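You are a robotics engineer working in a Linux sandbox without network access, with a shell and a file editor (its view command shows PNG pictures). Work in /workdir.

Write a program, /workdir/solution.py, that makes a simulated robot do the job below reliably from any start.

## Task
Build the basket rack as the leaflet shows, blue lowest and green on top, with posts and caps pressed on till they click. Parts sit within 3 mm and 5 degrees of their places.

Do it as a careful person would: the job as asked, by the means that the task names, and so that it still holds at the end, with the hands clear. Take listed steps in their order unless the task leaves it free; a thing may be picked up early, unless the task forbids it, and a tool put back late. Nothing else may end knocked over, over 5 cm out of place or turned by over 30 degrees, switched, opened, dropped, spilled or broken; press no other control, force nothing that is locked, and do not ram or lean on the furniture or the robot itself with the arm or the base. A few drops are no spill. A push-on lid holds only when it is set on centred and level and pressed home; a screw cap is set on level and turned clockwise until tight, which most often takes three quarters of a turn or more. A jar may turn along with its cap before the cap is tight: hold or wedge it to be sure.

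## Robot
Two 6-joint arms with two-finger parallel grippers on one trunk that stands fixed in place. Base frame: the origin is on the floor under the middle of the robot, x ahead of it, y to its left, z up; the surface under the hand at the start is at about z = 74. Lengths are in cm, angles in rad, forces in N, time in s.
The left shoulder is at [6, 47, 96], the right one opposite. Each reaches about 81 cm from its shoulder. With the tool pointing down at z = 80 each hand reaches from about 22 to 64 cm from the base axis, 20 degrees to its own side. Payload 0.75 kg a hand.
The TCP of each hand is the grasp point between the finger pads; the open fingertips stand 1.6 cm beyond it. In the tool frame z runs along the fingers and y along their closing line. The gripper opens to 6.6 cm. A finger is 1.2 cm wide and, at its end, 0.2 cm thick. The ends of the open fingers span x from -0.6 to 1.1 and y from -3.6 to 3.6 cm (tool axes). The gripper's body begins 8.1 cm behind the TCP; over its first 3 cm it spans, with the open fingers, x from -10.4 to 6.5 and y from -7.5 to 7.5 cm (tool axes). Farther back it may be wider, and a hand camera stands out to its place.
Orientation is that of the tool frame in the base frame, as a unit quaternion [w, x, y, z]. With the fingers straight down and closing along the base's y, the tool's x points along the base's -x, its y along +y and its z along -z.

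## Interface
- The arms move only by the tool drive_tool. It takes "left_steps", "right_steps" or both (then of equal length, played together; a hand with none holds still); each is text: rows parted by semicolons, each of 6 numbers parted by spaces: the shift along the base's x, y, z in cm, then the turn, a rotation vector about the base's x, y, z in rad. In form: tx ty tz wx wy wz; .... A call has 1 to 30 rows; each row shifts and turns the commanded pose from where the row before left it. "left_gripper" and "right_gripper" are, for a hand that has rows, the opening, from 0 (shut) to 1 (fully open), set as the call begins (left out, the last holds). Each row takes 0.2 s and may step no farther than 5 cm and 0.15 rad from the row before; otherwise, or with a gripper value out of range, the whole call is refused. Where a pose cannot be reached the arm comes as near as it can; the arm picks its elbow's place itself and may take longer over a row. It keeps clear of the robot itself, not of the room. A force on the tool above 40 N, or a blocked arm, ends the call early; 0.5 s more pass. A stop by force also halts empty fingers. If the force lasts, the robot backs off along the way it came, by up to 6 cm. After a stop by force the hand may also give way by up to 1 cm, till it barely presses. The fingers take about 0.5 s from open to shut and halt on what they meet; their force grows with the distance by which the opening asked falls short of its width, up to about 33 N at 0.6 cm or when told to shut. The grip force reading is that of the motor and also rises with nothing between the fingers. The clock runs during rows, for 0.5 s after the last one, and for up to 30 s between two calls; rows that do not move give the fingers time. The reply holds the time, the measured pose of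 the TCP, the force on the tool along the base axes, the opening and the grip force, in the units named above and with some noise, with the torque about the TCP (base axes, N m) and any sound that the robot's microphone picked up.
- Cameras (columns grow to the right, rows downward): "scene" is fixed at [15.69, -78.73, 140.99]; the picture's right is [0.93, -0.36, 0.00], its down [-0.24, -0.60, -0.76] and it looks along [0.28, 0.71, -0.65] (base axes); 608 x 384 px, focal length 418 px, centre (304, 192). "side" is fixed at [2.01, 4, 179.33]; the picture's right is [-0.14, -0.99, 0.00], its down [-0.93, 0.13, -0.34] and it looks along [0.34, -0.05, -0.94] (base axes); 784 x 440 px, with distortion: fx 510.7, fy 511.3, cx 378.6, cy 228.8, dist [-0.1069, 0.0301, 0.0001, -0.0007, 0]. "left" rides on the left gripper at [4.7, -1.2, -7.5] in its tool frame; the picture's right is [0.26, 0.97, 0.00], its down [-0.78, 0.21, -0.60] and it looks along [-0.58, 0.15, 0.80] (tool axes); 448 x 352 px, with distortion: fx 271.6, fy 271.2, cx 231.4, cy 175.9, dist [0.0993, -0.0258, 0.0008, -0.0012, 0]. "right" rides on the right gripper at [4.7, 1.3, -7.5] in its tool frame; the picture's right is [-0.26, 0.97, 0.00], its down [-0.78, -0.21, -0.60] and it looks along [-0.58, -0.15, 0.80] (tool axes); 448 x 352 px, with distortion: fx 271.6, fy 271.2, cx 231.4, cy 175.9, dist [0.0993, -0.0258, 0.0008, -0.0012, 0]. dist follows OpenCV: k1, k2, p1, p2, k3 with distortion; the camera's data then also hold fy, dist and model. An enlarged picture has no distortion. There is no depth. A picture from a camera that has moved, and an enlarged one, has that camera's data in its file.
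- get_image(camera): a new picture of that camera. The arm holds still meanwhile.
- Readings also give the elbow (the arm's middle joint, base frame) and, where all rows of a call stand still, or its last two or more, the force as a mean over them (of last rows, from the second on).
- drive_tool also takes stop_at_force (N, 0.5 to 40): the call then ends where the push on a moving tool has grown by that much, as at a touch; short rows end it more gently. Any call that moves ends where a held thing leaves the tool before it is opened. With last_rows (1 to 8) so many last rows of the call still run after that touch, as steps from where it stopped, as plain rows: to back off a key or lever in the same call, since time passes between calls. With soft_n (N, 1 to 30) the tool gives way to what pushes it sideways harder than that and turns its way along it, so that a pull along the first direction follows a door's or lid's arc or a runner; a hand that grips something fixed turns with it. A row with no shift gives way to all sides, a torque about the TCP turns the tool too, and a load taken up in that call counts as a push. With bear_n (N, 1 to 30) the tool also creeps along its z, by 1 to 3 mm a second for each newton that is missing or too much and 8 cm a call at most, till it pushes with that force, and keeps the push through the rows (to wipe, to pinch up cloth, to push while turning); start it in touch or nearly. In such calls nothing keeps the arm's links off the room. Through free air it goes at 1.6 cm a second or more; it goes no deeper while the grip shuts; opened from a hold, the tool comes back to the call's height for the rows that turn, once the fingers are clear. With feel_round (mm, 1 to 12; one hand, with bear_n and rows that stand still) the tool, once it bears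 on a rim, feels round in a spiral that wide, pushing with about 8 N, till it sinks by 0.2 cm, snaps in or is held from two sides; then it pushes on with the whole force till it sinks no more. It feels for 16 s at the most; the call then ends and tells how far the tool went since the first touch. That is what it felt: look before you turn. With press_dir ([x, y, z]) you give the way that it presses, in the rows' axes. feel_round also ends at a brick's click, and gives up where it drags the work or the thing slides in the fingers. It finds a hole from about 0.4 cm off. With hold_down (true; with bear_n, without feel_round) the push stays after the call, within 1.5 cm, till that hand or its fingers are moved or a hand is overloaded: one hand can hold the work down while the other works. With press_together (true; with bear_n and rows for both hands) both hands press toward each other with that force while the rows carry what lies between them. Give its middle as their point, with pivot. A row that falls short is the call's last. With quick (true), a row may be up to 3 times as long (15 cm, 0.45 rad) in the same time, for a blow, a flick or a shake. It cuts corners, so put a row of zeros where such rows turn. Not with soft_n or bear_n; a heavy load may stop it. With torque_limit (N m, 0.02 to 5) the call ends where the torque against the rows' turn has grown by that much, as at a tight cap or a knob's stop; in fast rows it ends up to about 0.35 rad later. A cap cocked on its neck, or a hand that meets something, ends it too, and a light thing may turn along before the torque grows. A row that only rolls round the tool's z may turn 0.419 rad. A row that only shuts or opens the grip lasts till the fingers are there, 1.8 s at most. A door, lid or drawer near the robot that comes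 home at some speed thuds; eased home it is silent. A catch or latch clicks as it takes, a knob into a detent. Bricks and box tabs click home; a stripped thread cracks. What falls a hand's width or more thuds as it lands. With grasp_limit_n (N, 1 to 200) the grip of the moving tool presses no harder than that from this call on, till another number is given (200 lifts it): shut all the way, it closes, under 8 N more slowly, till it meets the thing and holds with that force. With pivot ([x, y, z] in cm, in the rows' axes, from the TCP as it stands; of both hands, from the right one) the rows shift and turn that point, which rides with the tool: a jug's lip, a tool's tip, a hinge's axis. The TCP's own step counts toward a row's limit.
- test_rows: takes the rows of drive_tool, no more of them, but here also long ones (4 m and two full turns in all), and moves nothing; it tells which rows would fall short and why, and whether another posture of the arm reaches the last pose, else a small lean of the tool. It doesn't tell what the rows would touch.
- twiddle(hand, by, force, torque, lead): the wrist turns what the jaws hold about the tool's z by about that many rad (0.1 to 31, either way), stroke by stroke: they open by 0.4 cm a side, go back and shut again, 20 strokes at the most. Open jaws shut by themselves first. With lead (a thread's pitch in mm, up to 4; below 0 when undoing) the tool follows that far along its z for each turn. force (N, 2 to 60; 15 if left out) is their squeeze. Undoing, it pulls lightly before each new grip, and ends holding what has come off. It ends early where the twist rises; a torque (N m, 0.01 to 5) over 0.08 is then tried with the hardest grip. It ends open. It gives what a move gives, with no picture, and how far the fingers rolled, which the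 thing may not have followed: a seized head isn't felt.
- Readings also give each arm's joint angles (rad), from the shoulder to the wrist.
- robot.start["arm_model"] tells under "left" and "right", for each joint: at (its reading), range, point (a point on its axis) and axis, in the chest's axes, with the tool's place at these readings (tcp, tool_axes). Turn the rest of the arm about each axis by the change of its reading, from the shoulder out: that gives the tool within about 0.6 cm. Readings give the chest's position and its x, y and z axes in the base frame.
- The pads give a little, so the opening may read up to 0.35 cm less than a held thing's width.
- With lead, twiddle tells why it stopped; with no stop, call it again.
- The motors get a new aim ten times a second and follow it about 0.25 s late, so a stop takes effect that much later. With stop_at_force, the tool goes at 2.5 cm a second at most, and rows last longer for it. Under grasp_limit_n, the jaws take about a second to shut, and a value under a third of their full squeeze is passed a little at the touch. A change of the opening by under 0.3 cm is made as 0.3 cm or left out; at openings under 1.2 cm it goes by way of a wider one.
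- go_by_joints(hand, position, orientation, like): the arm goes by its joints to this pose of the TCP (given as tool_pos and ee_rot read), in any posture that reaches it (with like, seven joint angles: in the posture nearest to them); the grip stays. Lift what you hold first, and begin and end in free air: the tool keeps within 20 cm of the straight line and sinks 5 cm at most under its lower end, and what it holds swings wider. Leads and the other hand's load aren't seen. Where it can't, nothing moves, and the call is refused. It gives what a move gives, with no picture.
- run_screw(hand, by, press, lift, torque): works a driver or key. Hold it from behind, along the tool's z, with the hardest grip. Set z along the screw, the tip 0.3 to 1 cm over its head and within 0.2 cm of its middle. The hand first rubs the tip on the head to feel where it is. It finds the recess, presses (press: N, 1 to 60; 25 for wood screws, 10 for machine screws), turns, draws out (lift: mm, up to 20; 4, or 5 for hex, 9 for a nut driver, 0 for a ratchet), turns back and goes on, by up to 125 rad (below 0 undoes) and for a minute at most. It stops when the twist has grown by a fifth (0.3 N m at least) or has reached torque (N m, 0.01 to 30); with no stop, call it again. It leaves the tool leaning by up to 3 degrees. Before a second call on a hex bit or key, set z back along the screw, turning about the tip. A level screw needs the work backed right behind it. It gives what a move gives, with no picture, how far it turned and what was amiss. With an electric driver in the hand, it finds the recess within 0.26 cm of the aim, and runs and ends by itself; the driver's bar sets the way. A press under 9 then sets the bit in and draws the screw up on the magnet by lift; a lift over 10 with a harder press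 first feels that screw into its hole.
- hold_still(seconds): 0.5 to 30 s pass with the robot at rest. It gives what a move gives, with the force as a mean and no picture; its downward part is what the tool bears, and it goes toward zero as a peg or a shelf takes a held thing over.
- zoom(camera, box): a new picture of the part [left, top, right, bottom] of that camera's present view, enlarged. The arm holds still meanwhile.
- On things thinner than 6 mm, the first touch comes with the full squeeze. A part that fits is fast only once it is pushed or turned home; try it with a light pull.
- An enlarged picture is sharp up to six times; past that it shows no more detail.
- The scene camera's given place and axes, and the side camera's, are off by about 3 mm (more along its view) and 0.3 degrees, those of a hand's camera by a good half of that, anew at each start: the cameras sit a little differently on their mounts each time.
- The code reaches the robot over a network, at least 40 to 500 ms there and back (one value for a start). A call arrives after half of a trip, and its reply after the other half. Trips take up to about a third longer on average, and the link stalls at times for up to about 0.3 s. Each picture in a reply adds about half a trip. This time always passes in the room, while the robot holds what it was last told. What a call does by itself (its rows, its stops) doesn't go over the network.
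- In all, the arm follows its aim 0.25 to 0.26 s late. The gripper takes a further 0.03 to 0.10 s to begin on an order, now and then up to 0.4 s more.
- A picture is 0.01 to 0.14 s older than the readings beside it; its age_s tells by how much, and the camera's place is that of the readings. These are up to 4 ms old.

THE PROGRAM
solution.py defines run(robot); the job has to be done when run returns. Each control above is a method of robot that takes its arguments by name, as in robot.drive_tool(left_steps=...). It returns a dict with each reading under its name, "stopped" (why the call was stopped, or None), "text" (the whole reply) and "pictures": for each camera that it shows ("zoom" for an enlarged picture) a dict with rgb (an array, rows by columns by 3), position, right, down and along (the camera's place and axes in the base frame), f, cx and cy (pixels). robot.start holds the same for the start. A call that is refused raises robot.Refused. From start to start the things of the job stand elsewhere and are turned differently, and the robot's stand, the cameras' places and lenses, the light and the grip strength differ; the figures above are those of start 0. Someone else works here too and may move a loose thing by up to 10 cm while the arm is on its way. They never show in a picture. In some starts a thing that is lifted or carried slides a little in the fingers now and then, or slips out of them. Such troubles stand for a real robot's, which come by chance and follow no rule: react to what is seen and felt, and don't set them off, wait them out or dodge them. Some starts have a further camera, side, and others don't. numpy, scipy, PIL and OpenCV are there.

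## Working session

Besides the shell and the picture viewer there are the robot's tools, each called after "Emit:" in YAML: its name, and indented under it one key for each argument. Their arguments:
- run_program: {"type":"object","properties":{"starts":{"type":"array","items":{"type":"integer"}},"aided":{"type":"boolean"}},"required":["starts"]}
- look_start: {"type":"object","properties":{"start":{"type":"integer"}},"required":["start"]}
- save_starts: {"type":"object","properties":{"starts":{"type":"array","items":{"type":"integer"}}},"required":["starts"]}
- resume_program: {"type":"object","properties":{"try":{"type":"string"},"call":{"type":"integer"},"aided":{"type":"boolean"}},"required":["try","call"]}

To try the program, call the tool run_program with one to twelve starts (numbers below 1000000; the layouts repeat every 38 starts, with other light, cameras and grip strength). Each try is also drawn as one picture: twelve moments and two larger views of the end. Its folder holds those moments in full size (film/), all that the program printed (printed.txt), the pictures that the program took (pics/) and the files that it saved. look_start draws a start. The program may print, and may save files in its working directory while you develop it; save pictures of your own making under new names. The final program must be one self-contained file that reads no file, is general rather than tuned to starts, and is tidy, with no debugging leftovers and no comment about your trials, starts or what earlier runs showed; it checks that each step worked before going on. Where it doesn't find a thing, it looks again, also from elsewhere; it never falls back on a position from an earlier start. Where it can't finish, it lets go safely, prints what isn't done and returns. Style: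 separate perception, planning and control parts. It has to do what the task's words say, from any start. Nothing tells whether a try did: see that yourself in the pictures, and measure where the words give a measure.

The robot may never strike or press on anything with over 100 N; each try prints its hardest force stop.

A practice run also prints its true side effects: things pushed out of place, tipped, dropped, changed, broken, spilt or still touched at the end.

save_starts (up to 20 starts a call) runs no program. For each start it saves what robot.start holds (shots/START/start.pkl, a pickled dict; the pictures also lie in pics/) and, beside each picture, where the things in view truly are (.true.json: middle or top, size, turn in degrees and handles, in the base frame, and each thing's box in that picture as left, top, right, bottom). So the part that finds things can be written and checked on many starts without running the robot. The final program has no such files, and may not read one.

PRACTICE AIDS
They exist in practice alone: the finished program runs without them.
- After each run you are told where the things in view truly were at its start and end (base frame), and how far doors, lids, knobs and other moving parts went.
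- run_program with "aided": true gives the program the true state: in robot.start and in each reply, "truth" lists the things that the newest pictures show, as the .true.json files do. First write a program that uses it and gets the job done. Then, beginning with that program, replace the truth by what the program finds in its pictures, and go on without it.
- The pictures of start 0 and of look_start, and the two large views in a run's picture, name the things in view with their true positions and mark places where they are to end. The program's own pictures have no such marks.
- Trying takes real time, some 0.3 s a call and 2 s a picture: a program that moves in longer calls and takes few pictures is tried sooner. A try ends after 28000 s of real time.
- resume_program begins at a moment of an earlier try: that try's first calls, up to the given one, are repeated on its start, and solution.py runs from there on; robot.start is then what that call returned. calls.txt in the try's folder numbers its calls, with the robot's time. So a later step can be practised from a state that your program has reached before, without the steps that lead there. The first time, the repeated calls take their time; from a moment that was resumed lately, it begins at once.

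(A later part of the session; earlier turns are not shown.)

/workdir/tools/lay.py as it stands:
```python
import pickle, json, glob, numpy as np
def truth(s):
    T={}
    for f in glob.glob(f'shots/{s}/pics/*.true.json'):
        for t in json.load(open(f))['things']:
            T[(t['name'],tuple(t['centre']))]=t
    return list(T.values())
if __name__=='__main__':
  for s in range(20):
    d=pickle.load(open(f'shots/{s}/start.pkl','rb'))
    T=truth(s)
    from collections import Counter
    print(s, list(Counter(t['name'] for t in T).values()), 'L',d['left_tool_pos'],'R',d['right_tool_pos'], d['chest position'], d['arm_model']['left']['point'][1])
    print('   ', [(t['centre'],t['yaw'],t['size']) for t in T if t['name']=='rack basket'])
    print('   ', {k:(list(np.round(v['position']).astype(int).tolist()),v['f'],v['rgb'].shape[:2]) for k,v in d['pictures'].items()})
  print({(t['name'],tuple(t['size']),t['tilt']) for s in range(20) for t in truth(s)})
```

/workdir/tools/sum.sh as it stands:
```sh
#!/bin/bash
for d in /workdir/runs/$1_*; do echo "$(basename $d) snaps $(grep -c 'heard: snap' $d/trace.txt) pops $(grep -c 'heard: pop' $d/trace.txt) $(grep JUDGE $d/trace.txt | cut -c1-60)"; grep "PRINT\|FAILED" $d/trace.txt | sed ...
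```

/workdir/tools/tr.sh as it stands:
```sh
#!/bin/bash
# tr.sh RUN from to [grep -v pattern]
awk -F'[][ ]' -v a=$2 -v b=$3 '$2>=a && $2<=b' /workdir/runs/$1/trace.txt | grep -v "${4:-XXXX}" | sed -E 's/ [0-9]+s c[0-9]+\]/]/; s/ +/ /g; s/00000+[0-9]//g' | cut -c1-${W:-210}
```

Emit:
run_program:
  starts: [88,89,90,91,92,93,94,95,114,115,116,117]
  aided: true

```text
start 88: the program ran to its end; ended at 1227 s after 999 calls; force stops 0; side effects: none; picture: runs/021_start88/film.png
truly, at the start (base frame, cm): rack basket middle [56.7, 12.0, 76.8], turned 6.0 degrees; rack basket middle [59.0, 38.1, 76.8], turned 81.0 degrees; rack basket middle [56.7, -25.0, 76.8], turned -88.0 degrees; basket divider middle [30.3, 1.9, 76.0], turned -79.0 degrees; hook-on cup middle [31.6, 28.5, 76.5], turned -180.0 degrees; hook-on cup middle [40.4, -5.1, 76.5], turned 115.0 degrees; rack post middle [39.3, 36.0, 75.0], turned 157.0 degrees; rack post middle [44.3, 49.3, 75.0], turned 92.0 degrees; rack post middle [34.7, 45.9, 75.0], turned 96.0 degrees; rack post middle [36.0, 16.2, 75.0], turned -43.0 degrees; rack post middle [33.0, -18.2, 75.0], turned -10.0 degrees; rack post middle [54.2, -4.0, 75.0], turned 29.0 degrees; rack post middle [41.9, -21.4, 75.0], turned 151.0 degrees; rack post middle [29.9, -24.3, 75.0], turned -73.0 degrees; corner cap middle [38.7, 26.4, 75.2], turned 127.0 degrees; corner cap middle [41.7, 9.0, 75.2], turned 118.0 degrees
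truly, at the end (base frame, cm): rack basket middle [36.2, -0.4, 76.9], turned -90.0 degrees; rack basket middle [36.1, -0.4, 88.4], turned 90.0 degrees; rack basket middle [36.1, -0.4, 99.9], turned -90.0 degrees; basket divider middle [36.0, -0.4, 99.4], turned -179.0 degrees; hook-on cup middle [36.0, 11.0, 99.3], turned -180.0 degrees; hook-on cup middle [36.1, -11.9, 99.3], turned 0.0 degrees; rack post middle [42.5, 9.0, 94.1], turned 60.0 degrees; rack post middle [42.5, 9.0, 82.6], turned 61.0 degrees; rack post middle [29.7, 9.0, 82.6], turned 60.0 degrees; rack post middle [29.7, 9.0, 94.1], turned 50.0 degrees; rack post middle [29.8, -9.8, 82.6], turned -72.0 degrees; rack post middle [42.5, -9.8, 94.1], turned 141.0 degrees; rack post middle [42.6, -9.8, 82.6], turned -76.0 degrees; rack post middle [29.7, -9.8, 94.1], turned 162.0 degrees; corner cap middle [42.4, 9.0, 102.7], turned -80.0 degrees; corner cap middle [29.6, 9.0, 102.7], turned 119.0 degrees

start 89: the program ran to its end; ended at 1425 s after 1140 calls; force stops 0; side effects: none; picture: runs/021_start89/film.png
truly, at the start (base frame, cm): rack basket middle [49.7, -3.8, 76.8], turned 86.0 degrees; rack basket middle [48.5, 26.4, 76.8], turned 90.0 degrees; rack basket middle [57.7, -38.0, 76.8], turned 57.0 degrees; basket divider middle [22.9, -1.6, 76.0], turned -80.0 degrees; hook-on cup middle [34.0, 22.0, 76.5], turned -80.0 degrees; hook-on cup middle [34.3, -26.7, 76.5], turned -145.0 degrees; rack post middle [29.1, -12.1, 75.0], turned -118.0 degrees; rack post middle [36.0, 31.2, 75.0], turned -84.0 degrees; rack post middle [34.9, 11.6, 75.0], turned 136.0 degrees; rack post middle [28.8, 39.5, 75.0], turned 121.0 degrees; rack post middle [33.2, -54.4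, 75.0], turned -17.0 degrees; rack post middle [34.8, -1.0, 75.0], turned 21.0 degrees; rack post middle [55.5, -20.5, 75.0], turned 61.0 degrees; rack post middle [37.8, -45.0, 75.0], turned 131.0 degrees; corner cap middle [27.2, 16.8, 75.2], turned 17.0 degrees; corner cap middle [35.2, -17.2, 75.2], turned 79.0 degrees
truly, at the end (base frame, cm): rack basket middle [37.2, -0.3, 76.9], turned 91.0 degrees; rack basket middle [37.1, -0.3, 88.4], turned 91.0 degrees; rack basket middle [37.1, -0.3, 99.9], turned 91.0 degrees; basket divider middle [37.0, -0.2, 99.4], turned 1.0 degrees; hook-on cup middle [37.0, 11.2, 99.3], turned -179.0 degrees; hook-on cup middle [37.3, -11.7, 99.3], turned 1.0 degrees; rack post middle [43.7, -9.6, 94.1], turned -48.0 degrees; rack post middle [43.4, 9.2, 94.1], turned 61.0 degrees; rack post middle [30.6, 9.0, 82.6], turned 43.0 degrees; rack post middle [30.6, 9.0, 94.1], turned 62.0 degrees; rack post middle [30.9, -9.8, 82.6], turned 50.0 degrees; rack post middle [30.9, -9.8, 94.1], turned -60.0 degrees; rack post middle [43.7, -9.6, 82.6], turned -56.0 degrees; corner cap middle [30.6, 9.0, 102.7], turned -10.0 degrees; corner cap middle [30.9, -9.8, 102.7], turned 118.0 degrees; corner cap middle [43.7, -9.6, 102.7], turned -129.0 degrees

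start 90: the program ran to its end; ended at 1552 s after 1127 calls; force stops 0; side effects: none; picture: runs/021_start90/film.png
truly, at the start (base frame, cm): rack basket middle [56.1, 11.9, 76.8], turned 178.0 degrees; rack basket middle [54.8, 43.9, 76.8], turned 152.0 degrees; rack basket middle [69.4, -27.5, 76.8], turned 91.0 degrees; basket divider middle [36.9, 20.8, 76.0], turned 149.0 degrees; hook-on cup middle [35.5, 30.3, 76.5], turned 116.0 degrees; hook-on cup middle [31.9, -14.4, 76.5], turned -19.0 degrees; rack post middle [37.8, -5.2, 75.0], turned 74.0 degrees; rack post middle [30.2, 3.8, 75.0], turned 162.0 degrees; rack post middle [35.3, 12.6, 75.0], turned 26.0 degrees; rack post middle [57.4, 24.8, 75.0], turned -82.0 degrees; rack post middle [45.0, -19.3, 75.0], turned -97.0 degrees; rack post middle [61.6, -4.5, 75.0], turned 10.0 degrees; rack post middle [32.4, -31.6, 75.0], turned -45.0 degrees; rack post middle [44.5, -2.9, 75.0], turned -118.0 degrees; corner cap middle [42.1, 13.4, 75.2], turned 174.0 degrees; corner cap middle [52.9, -9.1, 75.2], turned -25.0 degrees
truly, at the end (base frame, cm): rack basket middle [36.0, 1.1, 76.9], turned 80.0 degrees; rack basket middle [36.1, 1.1, 88.4], turned 80.0 degrees; rack basket middle [36.1, 1.2, 99.9], turned 80.0 degrees; basket divider middle [36.2, 1.2, 99.4], turned -10.0 degrees; hook-on cup middle [38.0, 12.5, 99.3], turned 170.0 degrees; hook-on cup middle [34.3, -10.1, 99.3], turned -10.0 degrees; rack post middle [28.2, -7.1, 94.1], turned -80.0 degrees; rack post middle [31.3, 11.5, 82.6], turned 33.0 degrees; rack post middle [43.9, 9.4, 82.6], turned 79.0 degrees; rack post middle [44.0, 9.3, 94.1], turned 59.0 degrees; rack post middle [40.8, -9.2, 82.6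], turned -54.0 degrees; rack post middle [31.3, 11.5, 94.1], turned -147.0 degrees; rack post middle [40.8, -9.2, 94.1], turned -59.0 degrees; rack post middle [28.2, -7.1, 82.6], turned -91.0 degrees; corner cap middle [44.0, 9.4, 102.7], turned -161.0 degrees; corner cap middle [28.3, -7.0, 102.7], turned 43.0 degrees

start 91: the program ran to its end; ended at 1099 s after 958 calls; force stops 0; side effects: none; picture: runs/021_start91/film.png
truly, at the start (base frame, cm): rack basket middle [51.2, -5.5, 76.8], turned -89.0 degrees; rack basket middle [54.1, 22.8, 76.8], turned 92.0 degrees; rack basket middle [61.0, -42.7, 76.8], turned 63.0 degrees; basket divider middle [34.3, -8.9, 76.0], turned 7.0 degrees; hook-on cup middle [32.1, 33.7, 76.5], turned -86.0 degrees; hook-on cup middle [40.7, -37.0, 76.5], turned 135.0 degrees; rack post middle [49.0, 37.3, 75.0], turned 165.0 degrees; rack post middle [35.5, -1.2, 75.0], turned -179.0 degrees; rack post middle [39.8, 24.2, 75.0], turned -154.0 degrees; rack post middle [31.6, 19.3, 75.0], turned -107.0 degrees; rack post middle [39.6, -16.0, 75.0], turned 104.0 degrees; rack post middle [35.3, -51.4, 75.0], turned 36.0 degrees; rack post middle [42.6, -49.2, 75.0], turned -88.0 degrees; rack post middle [59.7, -20.5, 75.0], turned 162.0 degrees; corner cap middle [46.6, -20.9, 75.2], turned -175.0 degrees; corner cap middle [27.3, 1.8, 75.2], turned -110.0 degrees
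truly, at the end (base frame, cm): rack basket middle [39.1, 1.1, 76.9], turned -101.0 degrees; rack basket middle [39.1, 1.1, 88.4], turned 79.0 degrees; rack basket middle [39.2, 1.2, 99.9], turned 79.0 degrees; basket divider middle [39.2, 1.2, 99.4], turned 169.0 degrees; hook-on cup middle [41.4, 12.4, 99.3], turned 169.0 degrees; hook-on cup middle [37.0, -10.1, 99.3], turned -11.0 degrees; rack post middle [47.2, 9.1, 94.1], turned 80.0 degrees; rack post middle [31.1, -6.9, 82.6], turned -30.0 degrees; rack post middle [47.1, 9.1, 82.6], turned 65.0 degrees; rack post middle [34.6, 11.5, 82.6], turned 65.0 degrees; rack post middle [34.6, 11.5, 94.1], turned -135.0 degrees; rack post middle [31.1, -7.0, 94.1], turned -71.0 degrees; rack post middle [43.7, -9.3, 94.1], turned -55.0 degrees; rack post middle [43.6, -9.3, 82.6], turned -57.0 degrees; corner cap middle [31.1, -6.9, 102.7], turned -174.0 degrees; corner cap middle [47.2, 9.2, 102.7], turned -1.0 degrees

start 92: the program ran to its end; ended at 1126 s after 820 calls; force stops 0; side effects: none; picture: runs/021_start92/film.png
truly, at the start (base frame, cm): rack basket middle [55.0, -3.6, 76.8], turned -134.0 degrees; rack basket middle [53.1, 33.1, 76.8], turned 4.0 degrees; rack basket middle [62.4, -33.3, 76.8], turned -96.0 degrees; basket divider middle [30.1, -1.4, 76.0], turned -86.0 degrees; hook-on cup middle [31.6, 25.0, 76.5], turned -155.0 degrees; hook-on cup middle [47.5, -28.1, 76.5], turned 179.0 degrees; rack post middle [37.1, 36.9, 75.0], turned 93.0 degrees; rack post middle [38.1, -3.3, 75.0], turned -134.0 degrees; rack post middle [50.8, 14.2, 75.0], turned -162.0 degrees; rack post middle [60.1, 14.2, 75.0], turned -128.0 degrees; rack post middle [30.8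, -32.6, 75.0], turned 169.0 degrees; rack post middle [44.8, -49.4, 75.0], turned 18.0 degrees; rack post middle [32.1, -22.1, 75.0], turned 61.0 degrees; rack post middle [34.4, -37.5, 75.0], turned -85.0 degrees; corner cap middle [31.5, -14.6, 75.2], turned 59.0 degrees; corner cap middle [28.4, 35.9, 75.2], turned 62.0 degrees
truly, at the end (base frame, cm): rack basket middle [35.8, -1.4, 76.9], turned -90.0 degrees; rack basket middle [35.8, -1.4, 88.4], turned -90.0 degrees; rack basket middle [35.8, -1.4, 99.9], turned -90.0 degrees; basket divider middle [43.0, 19.7, 76.0], turned 1.0 degrees; hook-on cup middle [31.6, 25.0, 76.5], turned -155.0 degrees; hook-on cup middle [47.5, -28.1, 76.5], turned 179.0 degrees; rack post middle [42.3, 8.0, 82.6], turned -150.0 degrees; rack post middle [42.1, -10.8, 82.6], turned -94.0 degrees; rack post middle [29.5, 8.1, 82.6], turned 42.0 degrees; rack post middle [29.5, 8.0, 94.1], turned 0.0 degrees; rack post middle [29.3, -10.7, 82.6], turned -73.0 degrees; rack post middle [29.4, -10.8, 94.1], turned 149.0 degrees; rack post middle [42.3, 8.0, 94.1], turned -72.0 degrees; rack post middle [42.2, -10.8, 94.1], turned -72.0 degrees; corner cap middle [42.2, -10.8, 102.7], turned 63.0 degrees; corner cap middle [42.3, 8.0, 102.7], turned -94.0 degrees

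start 93: the program ran to its end; ended at 1747 s after 1121 calls; force stops 0; side effects: none; picture: runs/021_start93/film.png
truly, at the start (base frame, cm): rack basket middle [49.3, -1.1, 76.8], turned -149.0 degrees; rack basket middle [54.4, 23.8, 76.8], turned -85.0 degrees; rack basket middle [52.7, -24.4, 76.8], turned 15.0 degrees; basket divider middle [26.8, 9.2, 76.0], turned -44.0 degrees; hook-on cup middle [30.3, 18.9, 76.5], turned -94.0 degrees; hook-on cup middle [30.2, -54.6, 76.5], turned 122.0 degrees; rack post middle [38.4, 17.8, 75.0], turned -79.0 degrees; rack post middle [29.2, -11.1, 75.0], turned 156.0 degrees; rack post middle [29.3, 27.3, 75.0], turned -26.0 degrees; rack post middle [33.6, 39.2, 75.0], turned -135.0 degrees; rack post middle [36.5, -32.9, 75.0], turned 71.0 degrees; rack post middle [25.9, -18.2, 75.0], turned -152.0 degrees; rack post middle [29.8, -34.2, 75.0], turned 19.0 degrees; rack post middle [35.5, -24.0, 75.0], turned -28.0 degrees; corner cap middle [27.1, -2.1, 75.2], turned -98.0 degrees; corner cap middle [22.4, -25.0, 75.2], turned -101.0 degrees
truly, at the end (base frame, cm): rack basket middle [40.7, 0.1, 76.9], turned -101.0 degrees; rack basket middle [40.8, 0.0, 88.4], turned -100.0 degrees; rack basket middle [40.8, 0.1, 99.9], turned 80.0 degrees; basket divider middle [40.9, 0.0, 99.4], turned 170.0 degrees; hook-on cup middle [42.9, 11.3, 99.3], turned 170.0 degrees; hook-on cup middle [38.9, -11.2, 99.3], turned -10.0 degrees; rack post middle [36.1, 10.5, 82.6], turned -131.0 degrees; rack post middle [36.2, 10.4, 94.1], turned 60.0 degrees; rack post middle [48.7, 8.1, 82.6], turned 111.0 degrees; rack post middle [32.7, -8.0, 82.6], turned -63.0 degrees; rack post middle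 [32.8, -8.0, 94.1], turned 155.0 degrees; corner cap middle [48.8, 8.2, 102.7], turned -12.0 degrees; corner cap middle [36.2, 10.5, 102.7], turned 129.0 degrees; corner cap middle [32.8, -8.0, 102.7], turned 52.0 degrees; corner cap middle [45.4, -10.3, 102.7], turned -110.0 degrees

start 94: the program ran to its end; ended at 1367 s after 1125 calls; force stops 0; side effects: none; picture: runs/021_start94/film.png
truly, at the start (base frame, cm): rack basket middle [49.2, 6.5, 76.8], turned -111.0 degrees; rack basket middle [51.8, 33.5, 76.8], turned -88.0 degrees; rack basket middle [59.4, -29.9, 76.8], turned 119.0 degrees; basket divider middle [35.0, -18.9, 76.0], turned 162.0 degrees; hook-on cup middle [29.1, 8.3, 76.5], turned -117.0 degrees; hook-on cup middle [40.6, -32.1, 76.5], turned 158.0 degrees; rack post middle [26.4, 28.6, 75.0], turned 142.0 degrees; rack post middle [33.4, 35.2, 75.0], turned 11.0 degrees; rack post middle [36.4, 26.7, 75.0], turned -59.0 degrees; rack post middle [32.0, 16.2, 75.0], turned -40.0 degrees; rack post middle [64.2, -10.0, 75.0], turned 119.0 degrees; rack post middle [28.9, -39.4, 75.0], turned -95.0 degrees; rack post middle [26.3, -33.6, 75.0], turned 16.0 degrees; rack post middle [43.8, -45.3, 75.0], turned 98.0 degrees; corner cap middle [25.0, 19.0, 75.2], turned -75.0 degrees; corner cap middle [38.9, -12.3, 75.2], turned 53.0 degrees
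truly, at the end (base frame, cm): rack basket middle [34.2, -0.7, 76.9], turned -80.0 degrees; rack basket middle [34.2, -0.8, 88.4], turned -80.0 degrees; rack basket middle [34.2, -0.8, 99.9], turned 100.0 degrees; basket divider middle [34.2, -0.9, 99.4], turned 10.0 degrees; hook-on cup middle [32.1, 10.4, 99.3], turned -170.0 degrees; hook-on cup middle [36.2, -12.1, 99.3], turned 10.0 degrees; rack post middle [26.2, 7.3, 94.1], turned 83.0 degrees; rack post middle [26.2, 7.4, 82.6], turned 78.0 degrees; rack post middle [38.8, 9.6, 94.1], turned -140.0 degrees; rack post middle [38.8, 9.7, 82.6], turned 43.0 degrees; rack post middle [42.1, -8.9, 94.1], turned 60.0 degrees; rack post middle [29.6, -11.1, 82.6], turned -20.0 degrees; rack post middle [29.6, -11.2, 94.1], turned 110.0 degrees; rack post middle [42.2, -8.8, 82.6], turned -95.0 degrees; corner cap middle [38.8, 9.5, 102.7], turned 12.0 degrees; corner cap middle [29.5, -11.2, 102.7], turned -52.0 degrees

start 95: the program ran to its end; ended at 1036 s after 931 calls; force stops 0; side effects: none; picture: runs/021_start95/film.png
truly, at the start (base frame, cm): rack basket middle [50.0, -0.5, 76.8], turned 0.0 degrees; rack basket middle [54.1, 35.0, 76.8], turned 101.0 degrees; rack basket middle [57.4, -27.2, 76.8], turned -8.0 degrees; basket divider middle [29.1, -12.1, 76.0], turned -78.0 degrees; hook-on cup middle [36.5, 22.2, 76.5], turned 122.0 degrees; hook-on cup middle [39.3, -37.4, 76.5], turned -107.0 degrees; rack post middle [34.7, 32.3, 75.0], turned 152.0 degrees; rack post middle [48.0, 14.4, 75.0], turned 60.0 degrees; rack post middle [32.7, 42.0, 75.0], turned -71.0 degrees; rack post middle [44.6, 50.8, 75.0], turned -148.0 degrees; rack post middle [26.0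, -44.5, 75.0], turned -40.0 degrees; rack post middle [34.3, -5.5, 75.0], turned 99.0 degrees; rack post middle [37.5, -21.6, 75.0], turned -175.0 degrees; rack post middle [30.0, -34.7, 75.0], turned 55.0 degrees; corner cap middle [57.8, 11.8, 75.2], turned -156.0 degrees; corner cap middle [24.9, 34.7, 75.2], turned -136.0 degrees
truly, at the end (base frame, cm): rack basket middle [37.7, 1.7, 76.9], turned -79.0 degrees; rack basket middle [37.8, 1.7, 88.4], turned 102.0 degrees; rack basket middle [37.8, 1.7, 99.9], turned 102.0 degrees; basket divider middle [37.8, 1.7, 99.4], turned -168.0 degrees; hook-on cup middle [35.5, 12.9, 99.3], turned -168.0 degrees; hook-on cup middle [40.1, -9.6, 99.3], turned 12.0 degrees; rack post middle [42.1, 12.2, 94.1], turned 57.0 degrees; rack post middle [42.2, 12.2, 82.6], turned 87.0 degrees; rack post middle [29.6, 9.6, 94.1], turned 72.0 degrees; rack post middle [29.6, 9.6, 82.6], turned 73.0 degrees; rack post middle [45.9, -6.3, 82.6], turned 161.0 degrees; rack post middle [33.3, -8.8, 82.6], turned -45.0 degrees; rack post middle [33.4, -8.8, 94.1], turned -106.0 degrees; rack post middle [45.9, -6.2, 94.1], turned -168.0 degrees; corner cap middle [29.6, 9.6, 102.7], turned 134.0 degrees; corner cap middle [42.2, 12.2, 102.7], turned -52.0 degrees

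start 114: the program ran to its end; ended at 1342 s after 1044 calls; force stops 0; side effects: none; picture: runs/021_start114/film.png
truly, at the start (base frame, cm): rack basket middle [51.9, -7.0, 76.8], turned -87.0 degrees; rack basket middle [53.3, 21.3, 76.8], turned -87.0 degrees; rack basket middle [53.6, -30.4, 76.8], turned -180.0 degrees; basket divider middle [33.0, 8.3, 76.0], turned -176.0 degrees; hook-on cup middle [32.4, 22.0, 76.5], turned 4.0 degrees; hook-on cup middle [25.9, -25.5, 76.5], turned 12.0 degrees; rack post middle [37.3, 1.2, 75.0], turned -141.0 degrees; rack post middle [46.4, 38.3, 75.0], turned 58.0 degrees; rack post middle [28.6, -13.1, 75.0], turned 75.0 degrees; rack post middle [25.7, 32.7, 75.0], turned 153.0 degrees; rack post middle [31.5, -43.3, 75.0], turned -22.0 degrees; rack post middle [42.3, -42.6, 75.0], turned 163.0 degrees; rack post middle [36.7, -23.4, 75.0], turned -70.0 degrees; rack post middle [30.2, -34.5, 75.0], turned -123.0 degrees; corner cap middle [38.8, 19.8, 75.2], turned 121.0 degrees; corner cap middle [37.2, -10.3, 75.2], turned 150.0 degrees
truly, at the end (base frame, cm): rack basket middle [36.2, 3.1, 76.9], turned -90.0 degrees; rack basket middle [36.2, 3.2, 88.4], turned -90.0 degrees; rack basket middle [36.2, 3.1, 99.9], turned -90.0 degrees; basket divider middle [36.2, 3.1, 99.4], turned -180.0 degrees; hook-on cup middle [36.4, 14.6, 99.3], turned -180.0 degrees; hook-on cup middle [36.3, -8.3, 99.3], turned 0.0 degrees; rack post middle [42.6, 12.6, 94.1], turned -18.0 degrees; rack post middle [42.5, 12.5, 82.6], turned 45.0 degrees; rack post middle [42.6, -6.3, 82.6], turned -50.0 degrees; rack post middle [29.8, 12.5, 94.1], turned 61.0 degrees; rack post middle [29.8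, -6.3, 94.1], turned -31.0 degrees; rack post middle [29.8, -6.3, 82.6], turned -59.0 degrees; rack post middle [29.7, 12.5, 82.6], turned -59.0 degrees; rack post middle [42.6, -6.2, 94.1], turned -60.0 degrees; corner cap middle [29.8, 12.5, 102.7], turned -50.0 degrees; corner cap middle [29.9, -6.3, 102.7], turned -177.0 degrees

start 115: the program ran to its end; ended at 1145 s after 1023 calls; force stops 0; side effects: none; picture: runs/021_start115/film.png
truly, at the start (base frame, cm): rack basket middle [48.3, 10.9, 76.8], turned -109.0 degrees; rack basket middle [52.9, 37.7, 76.8], turned 94.0 degrees; rack basket middle [54.0, -15.0, 76.8], turned 83.0 degrees; basket divider middle [30.6, 10.8, 76.0], turned -119.0 degrees; hook-on cup middle [38.3, 33.5, 76.5], turned 167.0 degrees; hook-on cup middle [27.7, -24.0, 76.5], turned 180.0 degrees; rack post middle [25.0, 19.8, 75.0], turned 174.0 degrees; rack post middle [39.0, 48.1, 75.0], turned -136.0 degrees; rack post middle [30.9, 29.0, 75.0], turned -82.0 degrees; rack post middle [23.7, 27.3, 75.0], turned 112.0 degrees; rack post middle [26.9, -35.5, 75.0], turned -99.0 degrees; rack post middle [49.8, -41.4, 75.0], turned -109.0 degrees; rack post middle [33.9, -42.4, 75.0], turned -109.0 degrees; rack post middle [34.8, -18.1, 75.0], turned 5.0 degrees; corner cap middle [36.8, -9.9, 75.2], turned 22.0 degrees; corner cap middle [23.6, -16.8, 75.2], turned 8.0 degrees
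truly, at the end (base frame, cm): rack basket middle [34.0, 2.3, 76.9], turned 92.0 degrees; rack basket middle [34.0, 2.2, 88.4], turned 92.0 degrees; rack basket middle [34.0, 2.2, 99.9], turned 92.0 degrees; basket divider middle [34.1, 2.1, 99.4], turned 2.0 degrees; hook-on cup middle [33.7, 13.6, 99.3], turned -178.0 degrees; hook-on cup middle [34.3, -9.3, 99.3], turned 2.0 degrees; rack post middle [27.3, 11.5, 82.6], turned 21.0 degrees; rack post middle [40.1, 11.9, 82.6], turned 48.0 degrees; rack post middle [40.1, 11.9, 94.1], turned 47.0 degrees; rack post middle [27.3, 11.4, 94.1], turned 46.0 degrees; rack post middle [28.0, -7.4, 94.1], turned -59.0 degrees; rack post middle [40.8, -6.9, 82.6], turned 152.0 degrees; rack post middle [28.0, -7.3, 82.6], turned -79.0 degrees; rack post middle [40.8, -6.9, 94.1], turned -51.0 degrees; corner cap middle [40.1, 11.8, 102.7], turned -7.0 degrees; corner cap middle [40.8, -7.0, 102.7], turned -178.0 degrees

start 116: the program ran to its end; ended at 1575 s after 1055 calls; force stops 0; side effects: none; picture: runs/021_start116/film.png
truly, at the start (base frame, cm): rack basket middle [56.8, -14.3, 76.8], turned -3.0 degrees; rack basket middle [52.8, 9.2, 76.8], turned -10.0 degrees; rack basket middle [66.5, -47.2, 76.8], turned 173.0 degrees; basket divider middle [31.1, -12.5, 76.0], turned -65.0 degrees; hook-on cup middle [31.6, 19.5, 76.5], turned -172.0 degrees; hook-on cup middle [32.5, -50.7, 76.5], turned -89.0 degrees; rack post middle [41.7, -13.2, 75.0], turned 103.0 degrees; rack post middle [37.4, 6.2, 75.0], turned 87.0 degrees; rack post middle [29.9, 31.6, 75.0], turned -37.0 degrees; rack post middle [39.7, 28.4, 75.0], turned -85.0 degrees; rack post middle [62.8, -30.9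, 75.0], turned 142.0 degrees; rack post middle [44.5, -46.3, 75.0], turned 3.0 degrees; rack post middle [34.0, -41.6, 75.0], turned 128.0 degrees; rack post middle [36.2, -59.4, 75.0], turned -56.0 degrees; corner cap middle [30.7, -25.1, 75.2], turned -10.0 degrees; corner cap middle [36.4, -23.2, 75.2], turned -115.0 degrees
truly, at the end (base frame, cm): rack basket middle [31.2, 1.2, 76.9], turned 91.0 degrees; rack basket middle [31.2, 1.2, 88.4], turned -89.0 degrees; rack basket middle [31.2, 1.1, 99.9], turned -89.0 degrees; basket divider middle [31.2, 1.1, 99.4], turned 1.0 degrees; hook-on cup middle [31.0, 12.5, 99.3], turned -179.0 degrees; hook-on cup middle [31.4, -10.4, 99.3], turned 1.0 degrees; rack post middle [24.6, 10.5, 94.1], turned -97.0 degrees; rack post middle [37.4, 10.7, 82.6], turned -122.0 degrees; rack post middle [37.4, 10.7, 94.1], turned 47.0 degrees; rack post middle [24.6, 10.5, 82.6], turned 76.0 degrees; rack post middle [37.7, -8.1, 82.6], turned -45.0 degrees; rack post middle [24.9, -8.3, 94.1], turned 166.0 degrees; rack post middle [24.9, -8.3, 82.6], turned -60.0 degrees; rack post middle [37.7, -8.1, 94.1], turned -60.0 degrees; corner cap middle [37.4, 10.6, 102.7], turned -77.0 degrees; corner cap middle [24.6, 10.4, 102.7], turned 76.0 degrees

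start 117: the program ran to its end; ended at 1147 s after 968 calls; force stops 0; side effects: none; picture: runs/021_start117/film.png
truly, at the start (base frame, cm): rack basket middle [55.0, 0.8, 76.8], turned -59.0 degrees; rack basket middle [54.0, 32.0, 76.8], turned -90.0 degrees; rack basket middle [61.8, -24.6, 76.8], turned 0.0 degrees; basket divider middle [34.1, -0.2, 76.0], turned -66.0 degrees; hook-on cup middle [30.8, 29.7, 76.5], turned -13.0 degrees; hook-on cup middle [46.0, -30.9, 76.5], turned 0.0 degrees; rack post middle [52.6, 49.6, 75.0], turned -63.0 degrees; rack post middle [33.8, 10.8, 75.0], turned 141.0 degrees; rack post middle [39.1, 21.5, 75.0], turned -82.0 degrees; rack post middle [39.0, 44.7, 75.0], turned -109.0 degrees; rack post middle [33.9, -20.0, 75.0], turned 8.0 degrees; rack post middle [35.2, -39.8, 75.0], turned 103.0 degrees; rack post middle [36.0, -26.6, 75.0], turned -39.0 degrees; rack post middle [56.9, -38.9, 75.0], turned -61.0 degrees; corner cap middle [40.4, 33.6, 75.2], turned 63.0 degrees; corner cap middle [29.5, -11.9, 75.2], turned 171.0 degrees
truly, at the end (base frame, cm): rack basket middle [35.3, 1.4, 76.9], turned -91.0 degrees; rack basket middle [35.3, 1.4, 88.4], turned -91.0 degrees; rack basket middle [35.3, 1.5, 99.9], turned 89.0 degrees; basket divider middle [35.3, 1.5, 99.4], turned 179.0 degrees; hook-on cup middle [35.6, 12.9, 99.3], turned 179.0 degrees; hook-on cup middle [35.3, -10.0, 99.3], turned -1.0 degrees; rack post middle [29.1, 10.9, 94.1], turned -147.0 degrees; rack post middle [41.5, -8.1, 82.6], turned 90.0 degrees; rack post middle [41.9, 10.7, 94.1], turned 60.0 degrees; rack post middle [41.8, 10.7, 82.6], turned 90.0 degrees; rack post middle [29.0, 10.9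, 82.6], turned -62.0 degrees; rack post middle [28.7, -7.9, 82.6], turned -61.0 degrees; rack post middle [41.6, -8.1, 94.1], turned -61.0 degrees; rack post middle [28.8, -7.9, 94.1], turned -59.0 degrees; corner cap middle [41.9, 10.8, 102.7], turned 152.0 degrees; corner cap middle [28.8, -7.8, 102.7], turned 21.0 degrees
```

```bash
cd /workdir; tools/sum.sh 021; W=170 tools/tr.sh 021_start92 480 820 "watch True\|strays \[\]\|nudge\|views_of\|lower\|grip\|seated_tool\|fit_held\|REPLY\|check_on\|press" | cut -c1-110 | head -40; grep -h credit runs/021_*/trace.txt | awk '{print $(NF-1),$NF}' | sort -k2 -n | head -12 | tr '\n' ';'
```

```text
021_start114 snaps 12 pops 0 [1040 1341s c73] JUDGE 16 PASS ['cup 2.3mm 0deg tilt2', 'cap
[623] the cap isn't where it was
021_start115 snaps 12 pops 0 [1019 1144s c83] JUDGE 16 PASS ['cup 1.5mm 0deg tilt2', 'div
[248] the post isn't where it was
021_start116 snaps 12 pops 0 [1051 1572s c83] JUDGE 16 PASS ['post 1.4mm 0deg tilt0', 'po
[60] a post seems to have been moved
[707] the cap lies otherwise than was thought
021_start117 snaps 12 pops 0 [964 1146s c100] JUDGE 16 PASS ['cup 2.3mm 0deg tilt2', 'pos
021_start88 snaps 12 pops 0 [995 1226s c65] JUDGE 16 PASS ['cap 1.2mm 0deg tilt0', 'cap 
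021_start89 snaps 12 pops 0 [1136 1424s c125] JUDGE 17 PASS ['cup 1.5mm 0deg tilt2', 'di
[448] the post lies otherwise than was thought
021_start90 snaps 12 pops 0 [1123 1550s c143] JUDGE 16 PASS ['cup 2.0mm 0deg tilt2', 'po
[171] the basket isn't where it was
[220] the left arm was stopped: stopped in row 6 (left hand): the held thing left the tool; the commanded pose
021_start91 snaps 12 pops 0 [954 1098s c79] JUDGE 16 PASS ['post 2.1mm 0deg tilt0', 'pos
[93] the cap isn't where it was
[143] a cup seems to have been moved
021_start92 snaps 10 pops 0 [816 1124s c54] JUDGE 16 FAIL ['divider 323.5mm 1deg tilt0',
[78] a basket seems to have been moved
[755] no grasp on the cap is in reach
[769] no grasp on the cap is in reach
[783] no grasp on the cap is in reach
[797] no grasp on the cap is in reach
[811] no grasp on the cap is in reach
[811] FAILED Setback('too many setbacks')
021_start93 snaps 12 pops 0 [1117 1744s c144] JUDGE 18 PASS ['post 1.8mm 0deg tilt0', 'p
021_start94 snaps 12 pops 0 [1121 1366s c102] JUDGE 16 PASS ['post 1.7mm 0deg tilt0', 'p
[211] the post isn't where it was
[389] the fingers shut to 0.00 cm on the post
[429] the post isn't where it was
[523] a cap seems to have been moved
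[732] the cap isn't where it was
021_start95 snaps 12 pops 0 [927 1036s c67] JUDGE 16 PASS ['post 2.0mm 0deg tilt0', 'pos
[102] the post isn't where it was
[491] mount
[491] set_aside post(60.5,14.2,75.0)
[491] pick T[4.6 left w2.1 sk0.0 <post(60.5,14.2,75.0) 1.9 p[60. 14. 76.] z[ 0.4 -0. -0.9] q[-0.6 1. 0.9 0.3 0
[504] set_down <6 0.1 p[43. 27. 76.] z[ 0.2 0.2 -1. ] q[-0.6 0.5 1.9 0.5 0.6 -1. ] o3.9>
[515] pick T[1.1 left w2.1 sk0.0 <post(43.5,27.0,75.0) 0.0 p[43. 27. 76.] z[ 0. -0. -1.] q[-0.5 0.6 1.8 -0. 0.
[529] seat_held <0 0.2 p[30. 9. 94.] z[-0.5 -0.9 -0. ] q[-0.6 0.6 1.9 -1.6 1.6 -0.7] o3.9> [-9.4 -6.4 16. ]
[549] mount
[549] pick T[2.3 right w2.1 sk0.0 <post(44.9,-49.5,75.0) 1.8 p[ 46. -49. 76.] z[-0.4 -0.1 -0.9] q[ 0. 0.8 1.5 
[562] seat_held <0 0.2 p[ 29. -10. 95.] z[ 0.8 -0.5 -0.5] q[ 1.4 0.5 1.5 -1. 1.6 -0.9] o3.9> [ 9.4 -6.4 16. ]
[583] mount
[583] make_room
[583] pick T[0.2 right w0.3 sk0.0 <green(62.6,-33.4,76.8) 0.1 p[ 56. -37. 77.] z[ 0. 0. -1.] q[ 0.2 0.8 1.4 -0
[596] PRINT INJECT drop green(62.3,-33.6,83.5)
[599] SETBACK in mount injected
[599] PRINT Setback: injected
[599] free_hands
[603] take_stock
[611] mount
[611] pick T[0.2 right w0.3 sk0.0 <green(62.1,-33.6,76.8) 0.1 p[ 55. -37. 77.] z[ 0. 0. -1.] q[ 0.2 0.7 1.4 -0
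[623] seat_held <0 0.1 p[ 30. -6. 100.] z[ 0. 0. -1.] q[ 1.1 0.4 1.2 -0. 1.5 -0.5] o2.1> [ 0. 0. 23.]
[643] inspect green(36.0,-1.5,99.9) [ 0. 0. 23.]
[647] fit_seated [0.99 0.95] scene:0.98/257 right:1.00/71 left:0.99/153 side:0.99/135 slid [ 0. 0.2 0.3 0.2 -2
[647] mount
[647] make_room
[647] pick T[0.6 left w2.1 sk0.0 <cap(28.7,36.0,75.2) 0.0 p[29. 36. 76.] z[-0.4 0.3 -0.9] q[-0.5 0.5 2.1 0.1 1
[660] seat_held <0 0.4 p[ 42. 8. 104.] z[ 0.5 -0.1 -0.9] q[-0.9 0.3 1.3 0.3 1.2 2.4] o3.9> [-9.4 6.4 27.5]
[683] mount
[683] pick T[0.9 right w2.1 sk0.0 <cap(31.7,-14.6,75.2) 0.2 p[ 32. -15. 76.] z[-0.3 0.6 -0.8] q[0.6 0.6 2. 1.1
[695] seat_held <0 0.4 p[ 43. -11. 103.] z[-0.3 0.5 -0.8] q[0.5 0.5 1.1 0.7 1.5 1.6] o3.9> [ 9.4 6.4 27.5]
[719] mount
[719] pick T[0.1 left w2.1 sk0.0 <cap(48.0,45.5,75.2) 0.0 p[48. 45. 76.] z[ 0. 0. -1.] q[-0. 0.6 1.8 0. 0.8 0.
[734] PRINT INJECT drop cap(47.8,45.4,82.2)
[737] SETBACK in mount injected
[737] PRINT Setback: injected
[737] free_hands
[741] take_stock
[751] refit cap(48.0,45.5,75.2) [0.00 65]
[751] refit cap(29.6,-10.7,102.8) [0.00 0]
[751] refit cap(29.7,8.1,102.8) [0.00 27]
[751] strays [cap(60.0,54.1,75.0)]
post(18.7,-22.8,75.0) -0.61;post(18.4,-3.0,75.0) -0.22;post(18.5,-41.5,75.0) -0.12;post(38.4,28.2,75.0) 0.05;cap(47.1,-41.3,75.0) 0.08;post(28.3,-20.7,75.0) 0.10;post(32.3,-50.4,75.0) 0.13;post(47.2,-20.1,75.0) 0.14;post(24.6,-25.2,75.0) 0.15;cup(35.2,20.0,76.3) 0.25;cap(42.2,-8.7,102.7) 0.30;cap(37.9,16.0,75.2) 0.35;
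```

```bash
cd /workdir; cat tools/drymove.py; cat tools/dry.py; grep -n "state" exp/debug.py | cut -c1-260
```

```text
# dry runs in which the rack is moved by up to 10 cm at an early step
import sys; A=sys.argv[1:]; __name__='x'
exec(open('/workdir/tools/dry.py').read())
class Moved(Dry):
    def mount(s):
        if len(s.rack.seats)==s.when and not s.did:
            s.did=True
            for k in range(500):
                a=s.rng.uniform(0,6.28); P=shifted(s.rack.pose,s.rng.uniform(5 if k<400 else 0,10)*np.array([np.cos(a),np.sin(a),0]))@turn_z(s.rng.uniform(-.3,.3))
                if min(footprint_gap(P,b) for b in s.loose)>0.8 and apply(P,SHAPES['basket'].corners)[:,0].min()>19: break
            s.rack.move(P); s.log.append('MOVED@%d(%.0f,%.0f)'%(s.when,*P[:2,3]))
        super().mount()
for n in map(int,A):
    d=Moved(pickle.load(open(f'/workdir/shots/{n%100}/start.pkl','rb')),layout(n)); d.rng=np.random.default_rng(n); d.when=d.rng.choice([1,1,1,3,5,8,12]); d.did=False; t0=time.time()
    try: d.build(); r='ok'
    except Exception as e: r='FAIL %r'%e+(traceback.format_exc() if not isinstance(e,Setback) else '')
    print(n,r,'%.0fs'%(time.time()-t0),'; '.join(x for x in d.log if 'MOVED' in x or 'NO' in x or '+' in x or 'site' in x)[:260],flush=True)
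# dry run of the planning: no physics, no vision.  usage: dry.py [-v] layouts...
exec(open('/workdir/tools/lib.py').read())
from lay import truth
import traceback
V='-v' in sys.argv
class FakeArm(Arm):
    def __init__(s,st,side):
        s.side=side; s.model=ArmModel(side,st); s.read_q=PARKED.copy(); s.opening=6.6; s.clicks=0; s.push=0; s.rows=0; s.width=0
    def reset_aim(s): pass
    def follow(s,path,pace=1.0,rest=0,opening=None,**k):
        for q in path: s.rows+=len(s.rows_between(s.read_q,q,pace)); s.read_q=q
        if opening is not None: s.opening=opening
    def settle(s,pose,*a): s.nudge(pose)
    def nudge(s,pose,push=0,**k): s.read_q=s.model.true_joints(pose,s.read_q); assert s.read_q is not None
    def press(s,forces,*a,**k): s.clicks+=1; return True
    def grip(s,o,*a,**k): s.opening=o or s.width
def f(x): return '%s(%.0f,%.0f)'%(x.kind if x.kind!='basket' else x.colour,*x.middle[:2])
class Dry(Builder):
    def __init__(s,st,B):
        s.arms={h:FakeArm(st,h) for h in SIDES}; s.B=B; s.log=[]
        s.holder=s.held=s.hold=s.origin=s.resting=None; s.prepared=0; s.fumbled=[]; s.parking={h:parking_posture(a.model,[np.array(p['position']) for c,p in st['pictures'].items() if c not in SIDES]) for h,a in s.arms.items()}
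    def setup(s): pass
    def survey(s):
        s.loose=list(s.B); s.region=Region(s.loose)
        s.rack=Rack(choose_site(s.region,[b for b in s.loose if b.colour!='blue'])); s.log.append('site(%.0f,%.0f)'%tuple(s.rack.pose[:2,3]))
    def insist(s,step,*a): return step(*a)
    def check_around(s): pass
    def check_on(s,*a,**k): pass
    def inspect(s,*a,**k): pass
    def measure_held(s,*a,**k): s.held.set_pose(s.holder.tool@s.hold)
    def pick(s,t):
        s.arms[t.side].width=t.grasp.width
        if V or t.cost>3.6: s.log.append('%s %s %.1f(%.1f+%.1f)'%(f(t.pick.subject),t.side[0],t.cost,t.pick.cost,t.place.cost))
        super().pick(t)
    def set_aside(s,b,*g,**k):
        n=f(b); r=super().set_aside(b,*g,**k); s.log.append('%d%s %s>%s'%(s.rack.stage(),'G' if 'anywhere' in k else 'L' if k else 'A',n,f(b).split('(')[1][:-1] if r else 'NO')); return r
    def watch(s,*a,**k):
        r=super().watch(*a,**k)
        if not r: s.log.append('NOWATCH')
        return r
def scatter(n):
    rng=np.random.default_rng(n); B=[b for b in true_bodies(truth(n%20)) if b.kind=='basket']; y0=np.mean([b.middle[1] for b in true_bodies(truth(n%20))])
    for kind,col,side in [('divider','yellow',0),('cup','yellow',1),('cup','yellow',-1)]+[('post','white',s) for s in (1,-1)]*4+[('cap','white',s) for s in (1,-1)]*2:
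        for k in range(9999):
            p=np.array([rng.uniform(22,44 if rng.random()<.8 else 68),y0+(side*rng.uniform(5,32 if kind=='cap' else 50) if side else rng.uniform(-15,15)),74])
            b=Body(kind,col,frame(p)@turn_z(rng.uniform(0,6.28))@RESTS[kind][0][0]); P=apply(b.pose,part_probes(kind)[:,:3])
            if np.hypot(p[0]-6,abs(p[1])-47)<72 and P[:,0].min()>18.5 and -60<p[1]<52 and min(footprint_gap(o.pose,b) if o.kind=='basket' else o.shape.distance(apply(inverse(o.pose),P)).min() for o in B)>2.2: B.append(b); break
    return B
def layout(n):
    if n>=1000: return scatter(n)
    B=true_bodies(truth(n%100)); rng=np.random.default_rng(n); reg=Region(B)
    for k in range(10000):
        if sum(b.kind=='cap' for b in B)>=4: break
        p=np.array([rng.uniform(21,45),rng.uniform(-45,40),74])
        if reg.depth(p)>1 and min(b.shape.distance(apply(inverse(b.pose),[p+UP*.2])).min() for b in B)>3.2: B.append(Body('cap','white',frame(p)))
    for b in B: b.set_pose(shifted(b.pose,np.array([.4,0,0]) if n<100 else np.r_[rng.normal(size=2)*.3,0]))
    return B
def from_run(name,k=-1):
    d=pickle.load(open(f'/workdir/runs/{name}/state.pkl','rb')); st=list(d['states'].values())[k]; b=Dry(d['start'],[])
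    b.loose=[Body(*x) for x in st['loose']]; b.rack=Rack(st['rack']); b.region=Region(b.loose); b.region.__dict__=st['region']
    for k,c,s in st['seats']: b.rack.add(Body(k,c,s),s)
    for h,a in b.arms.items(): a.model.errors.value[12:]=st['arms'][h]['e'][12:]
    b.survey=lambda:None; b.prepared=st.get('prepared',0)
    return b
if __name__=='__main__':
  st=pickle.load(open('/workdir/shots/0/start.pkl','rb'))
  for n in [int(a) for a in sys.argv[1:] if a!='-v']:
    d=Dry(pickle.load(open(f'/workdir/shots/{n%100%20}/start.pkl','rb')),layout(n)); t0=time.time()
    try: d.build(); r='ok'
    except Exception as e: r='FAIL %r'%e+(traceback.format_exc() if V or not isinstance(e,Setback) else ' in '+'/'.join(x.name for x in traceback.extract_tb(e.__traceback__)[2:]))
    print(n,r,'%.0fs cpu, %.0fs travel'%(time.time()-t0,sum(a.rows for a in d.arms.values())*.2),'; '.join(d.log),flush=True)
81:    _D.setdefault('states',{})[_D['n']]=st; pickle.dump(dict(start=_D['start'],states=_D['states']),open('state.pkl','wb'))
96:    if R: d=pickle.load(open('/workdir/runs/%s/state.pkl'%R[0],'rb')); r.start=d['start']; _D['n']=R[1]
99:    if R: _load(b,d['states'][R[1]]); b.survey=lambda:None
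```

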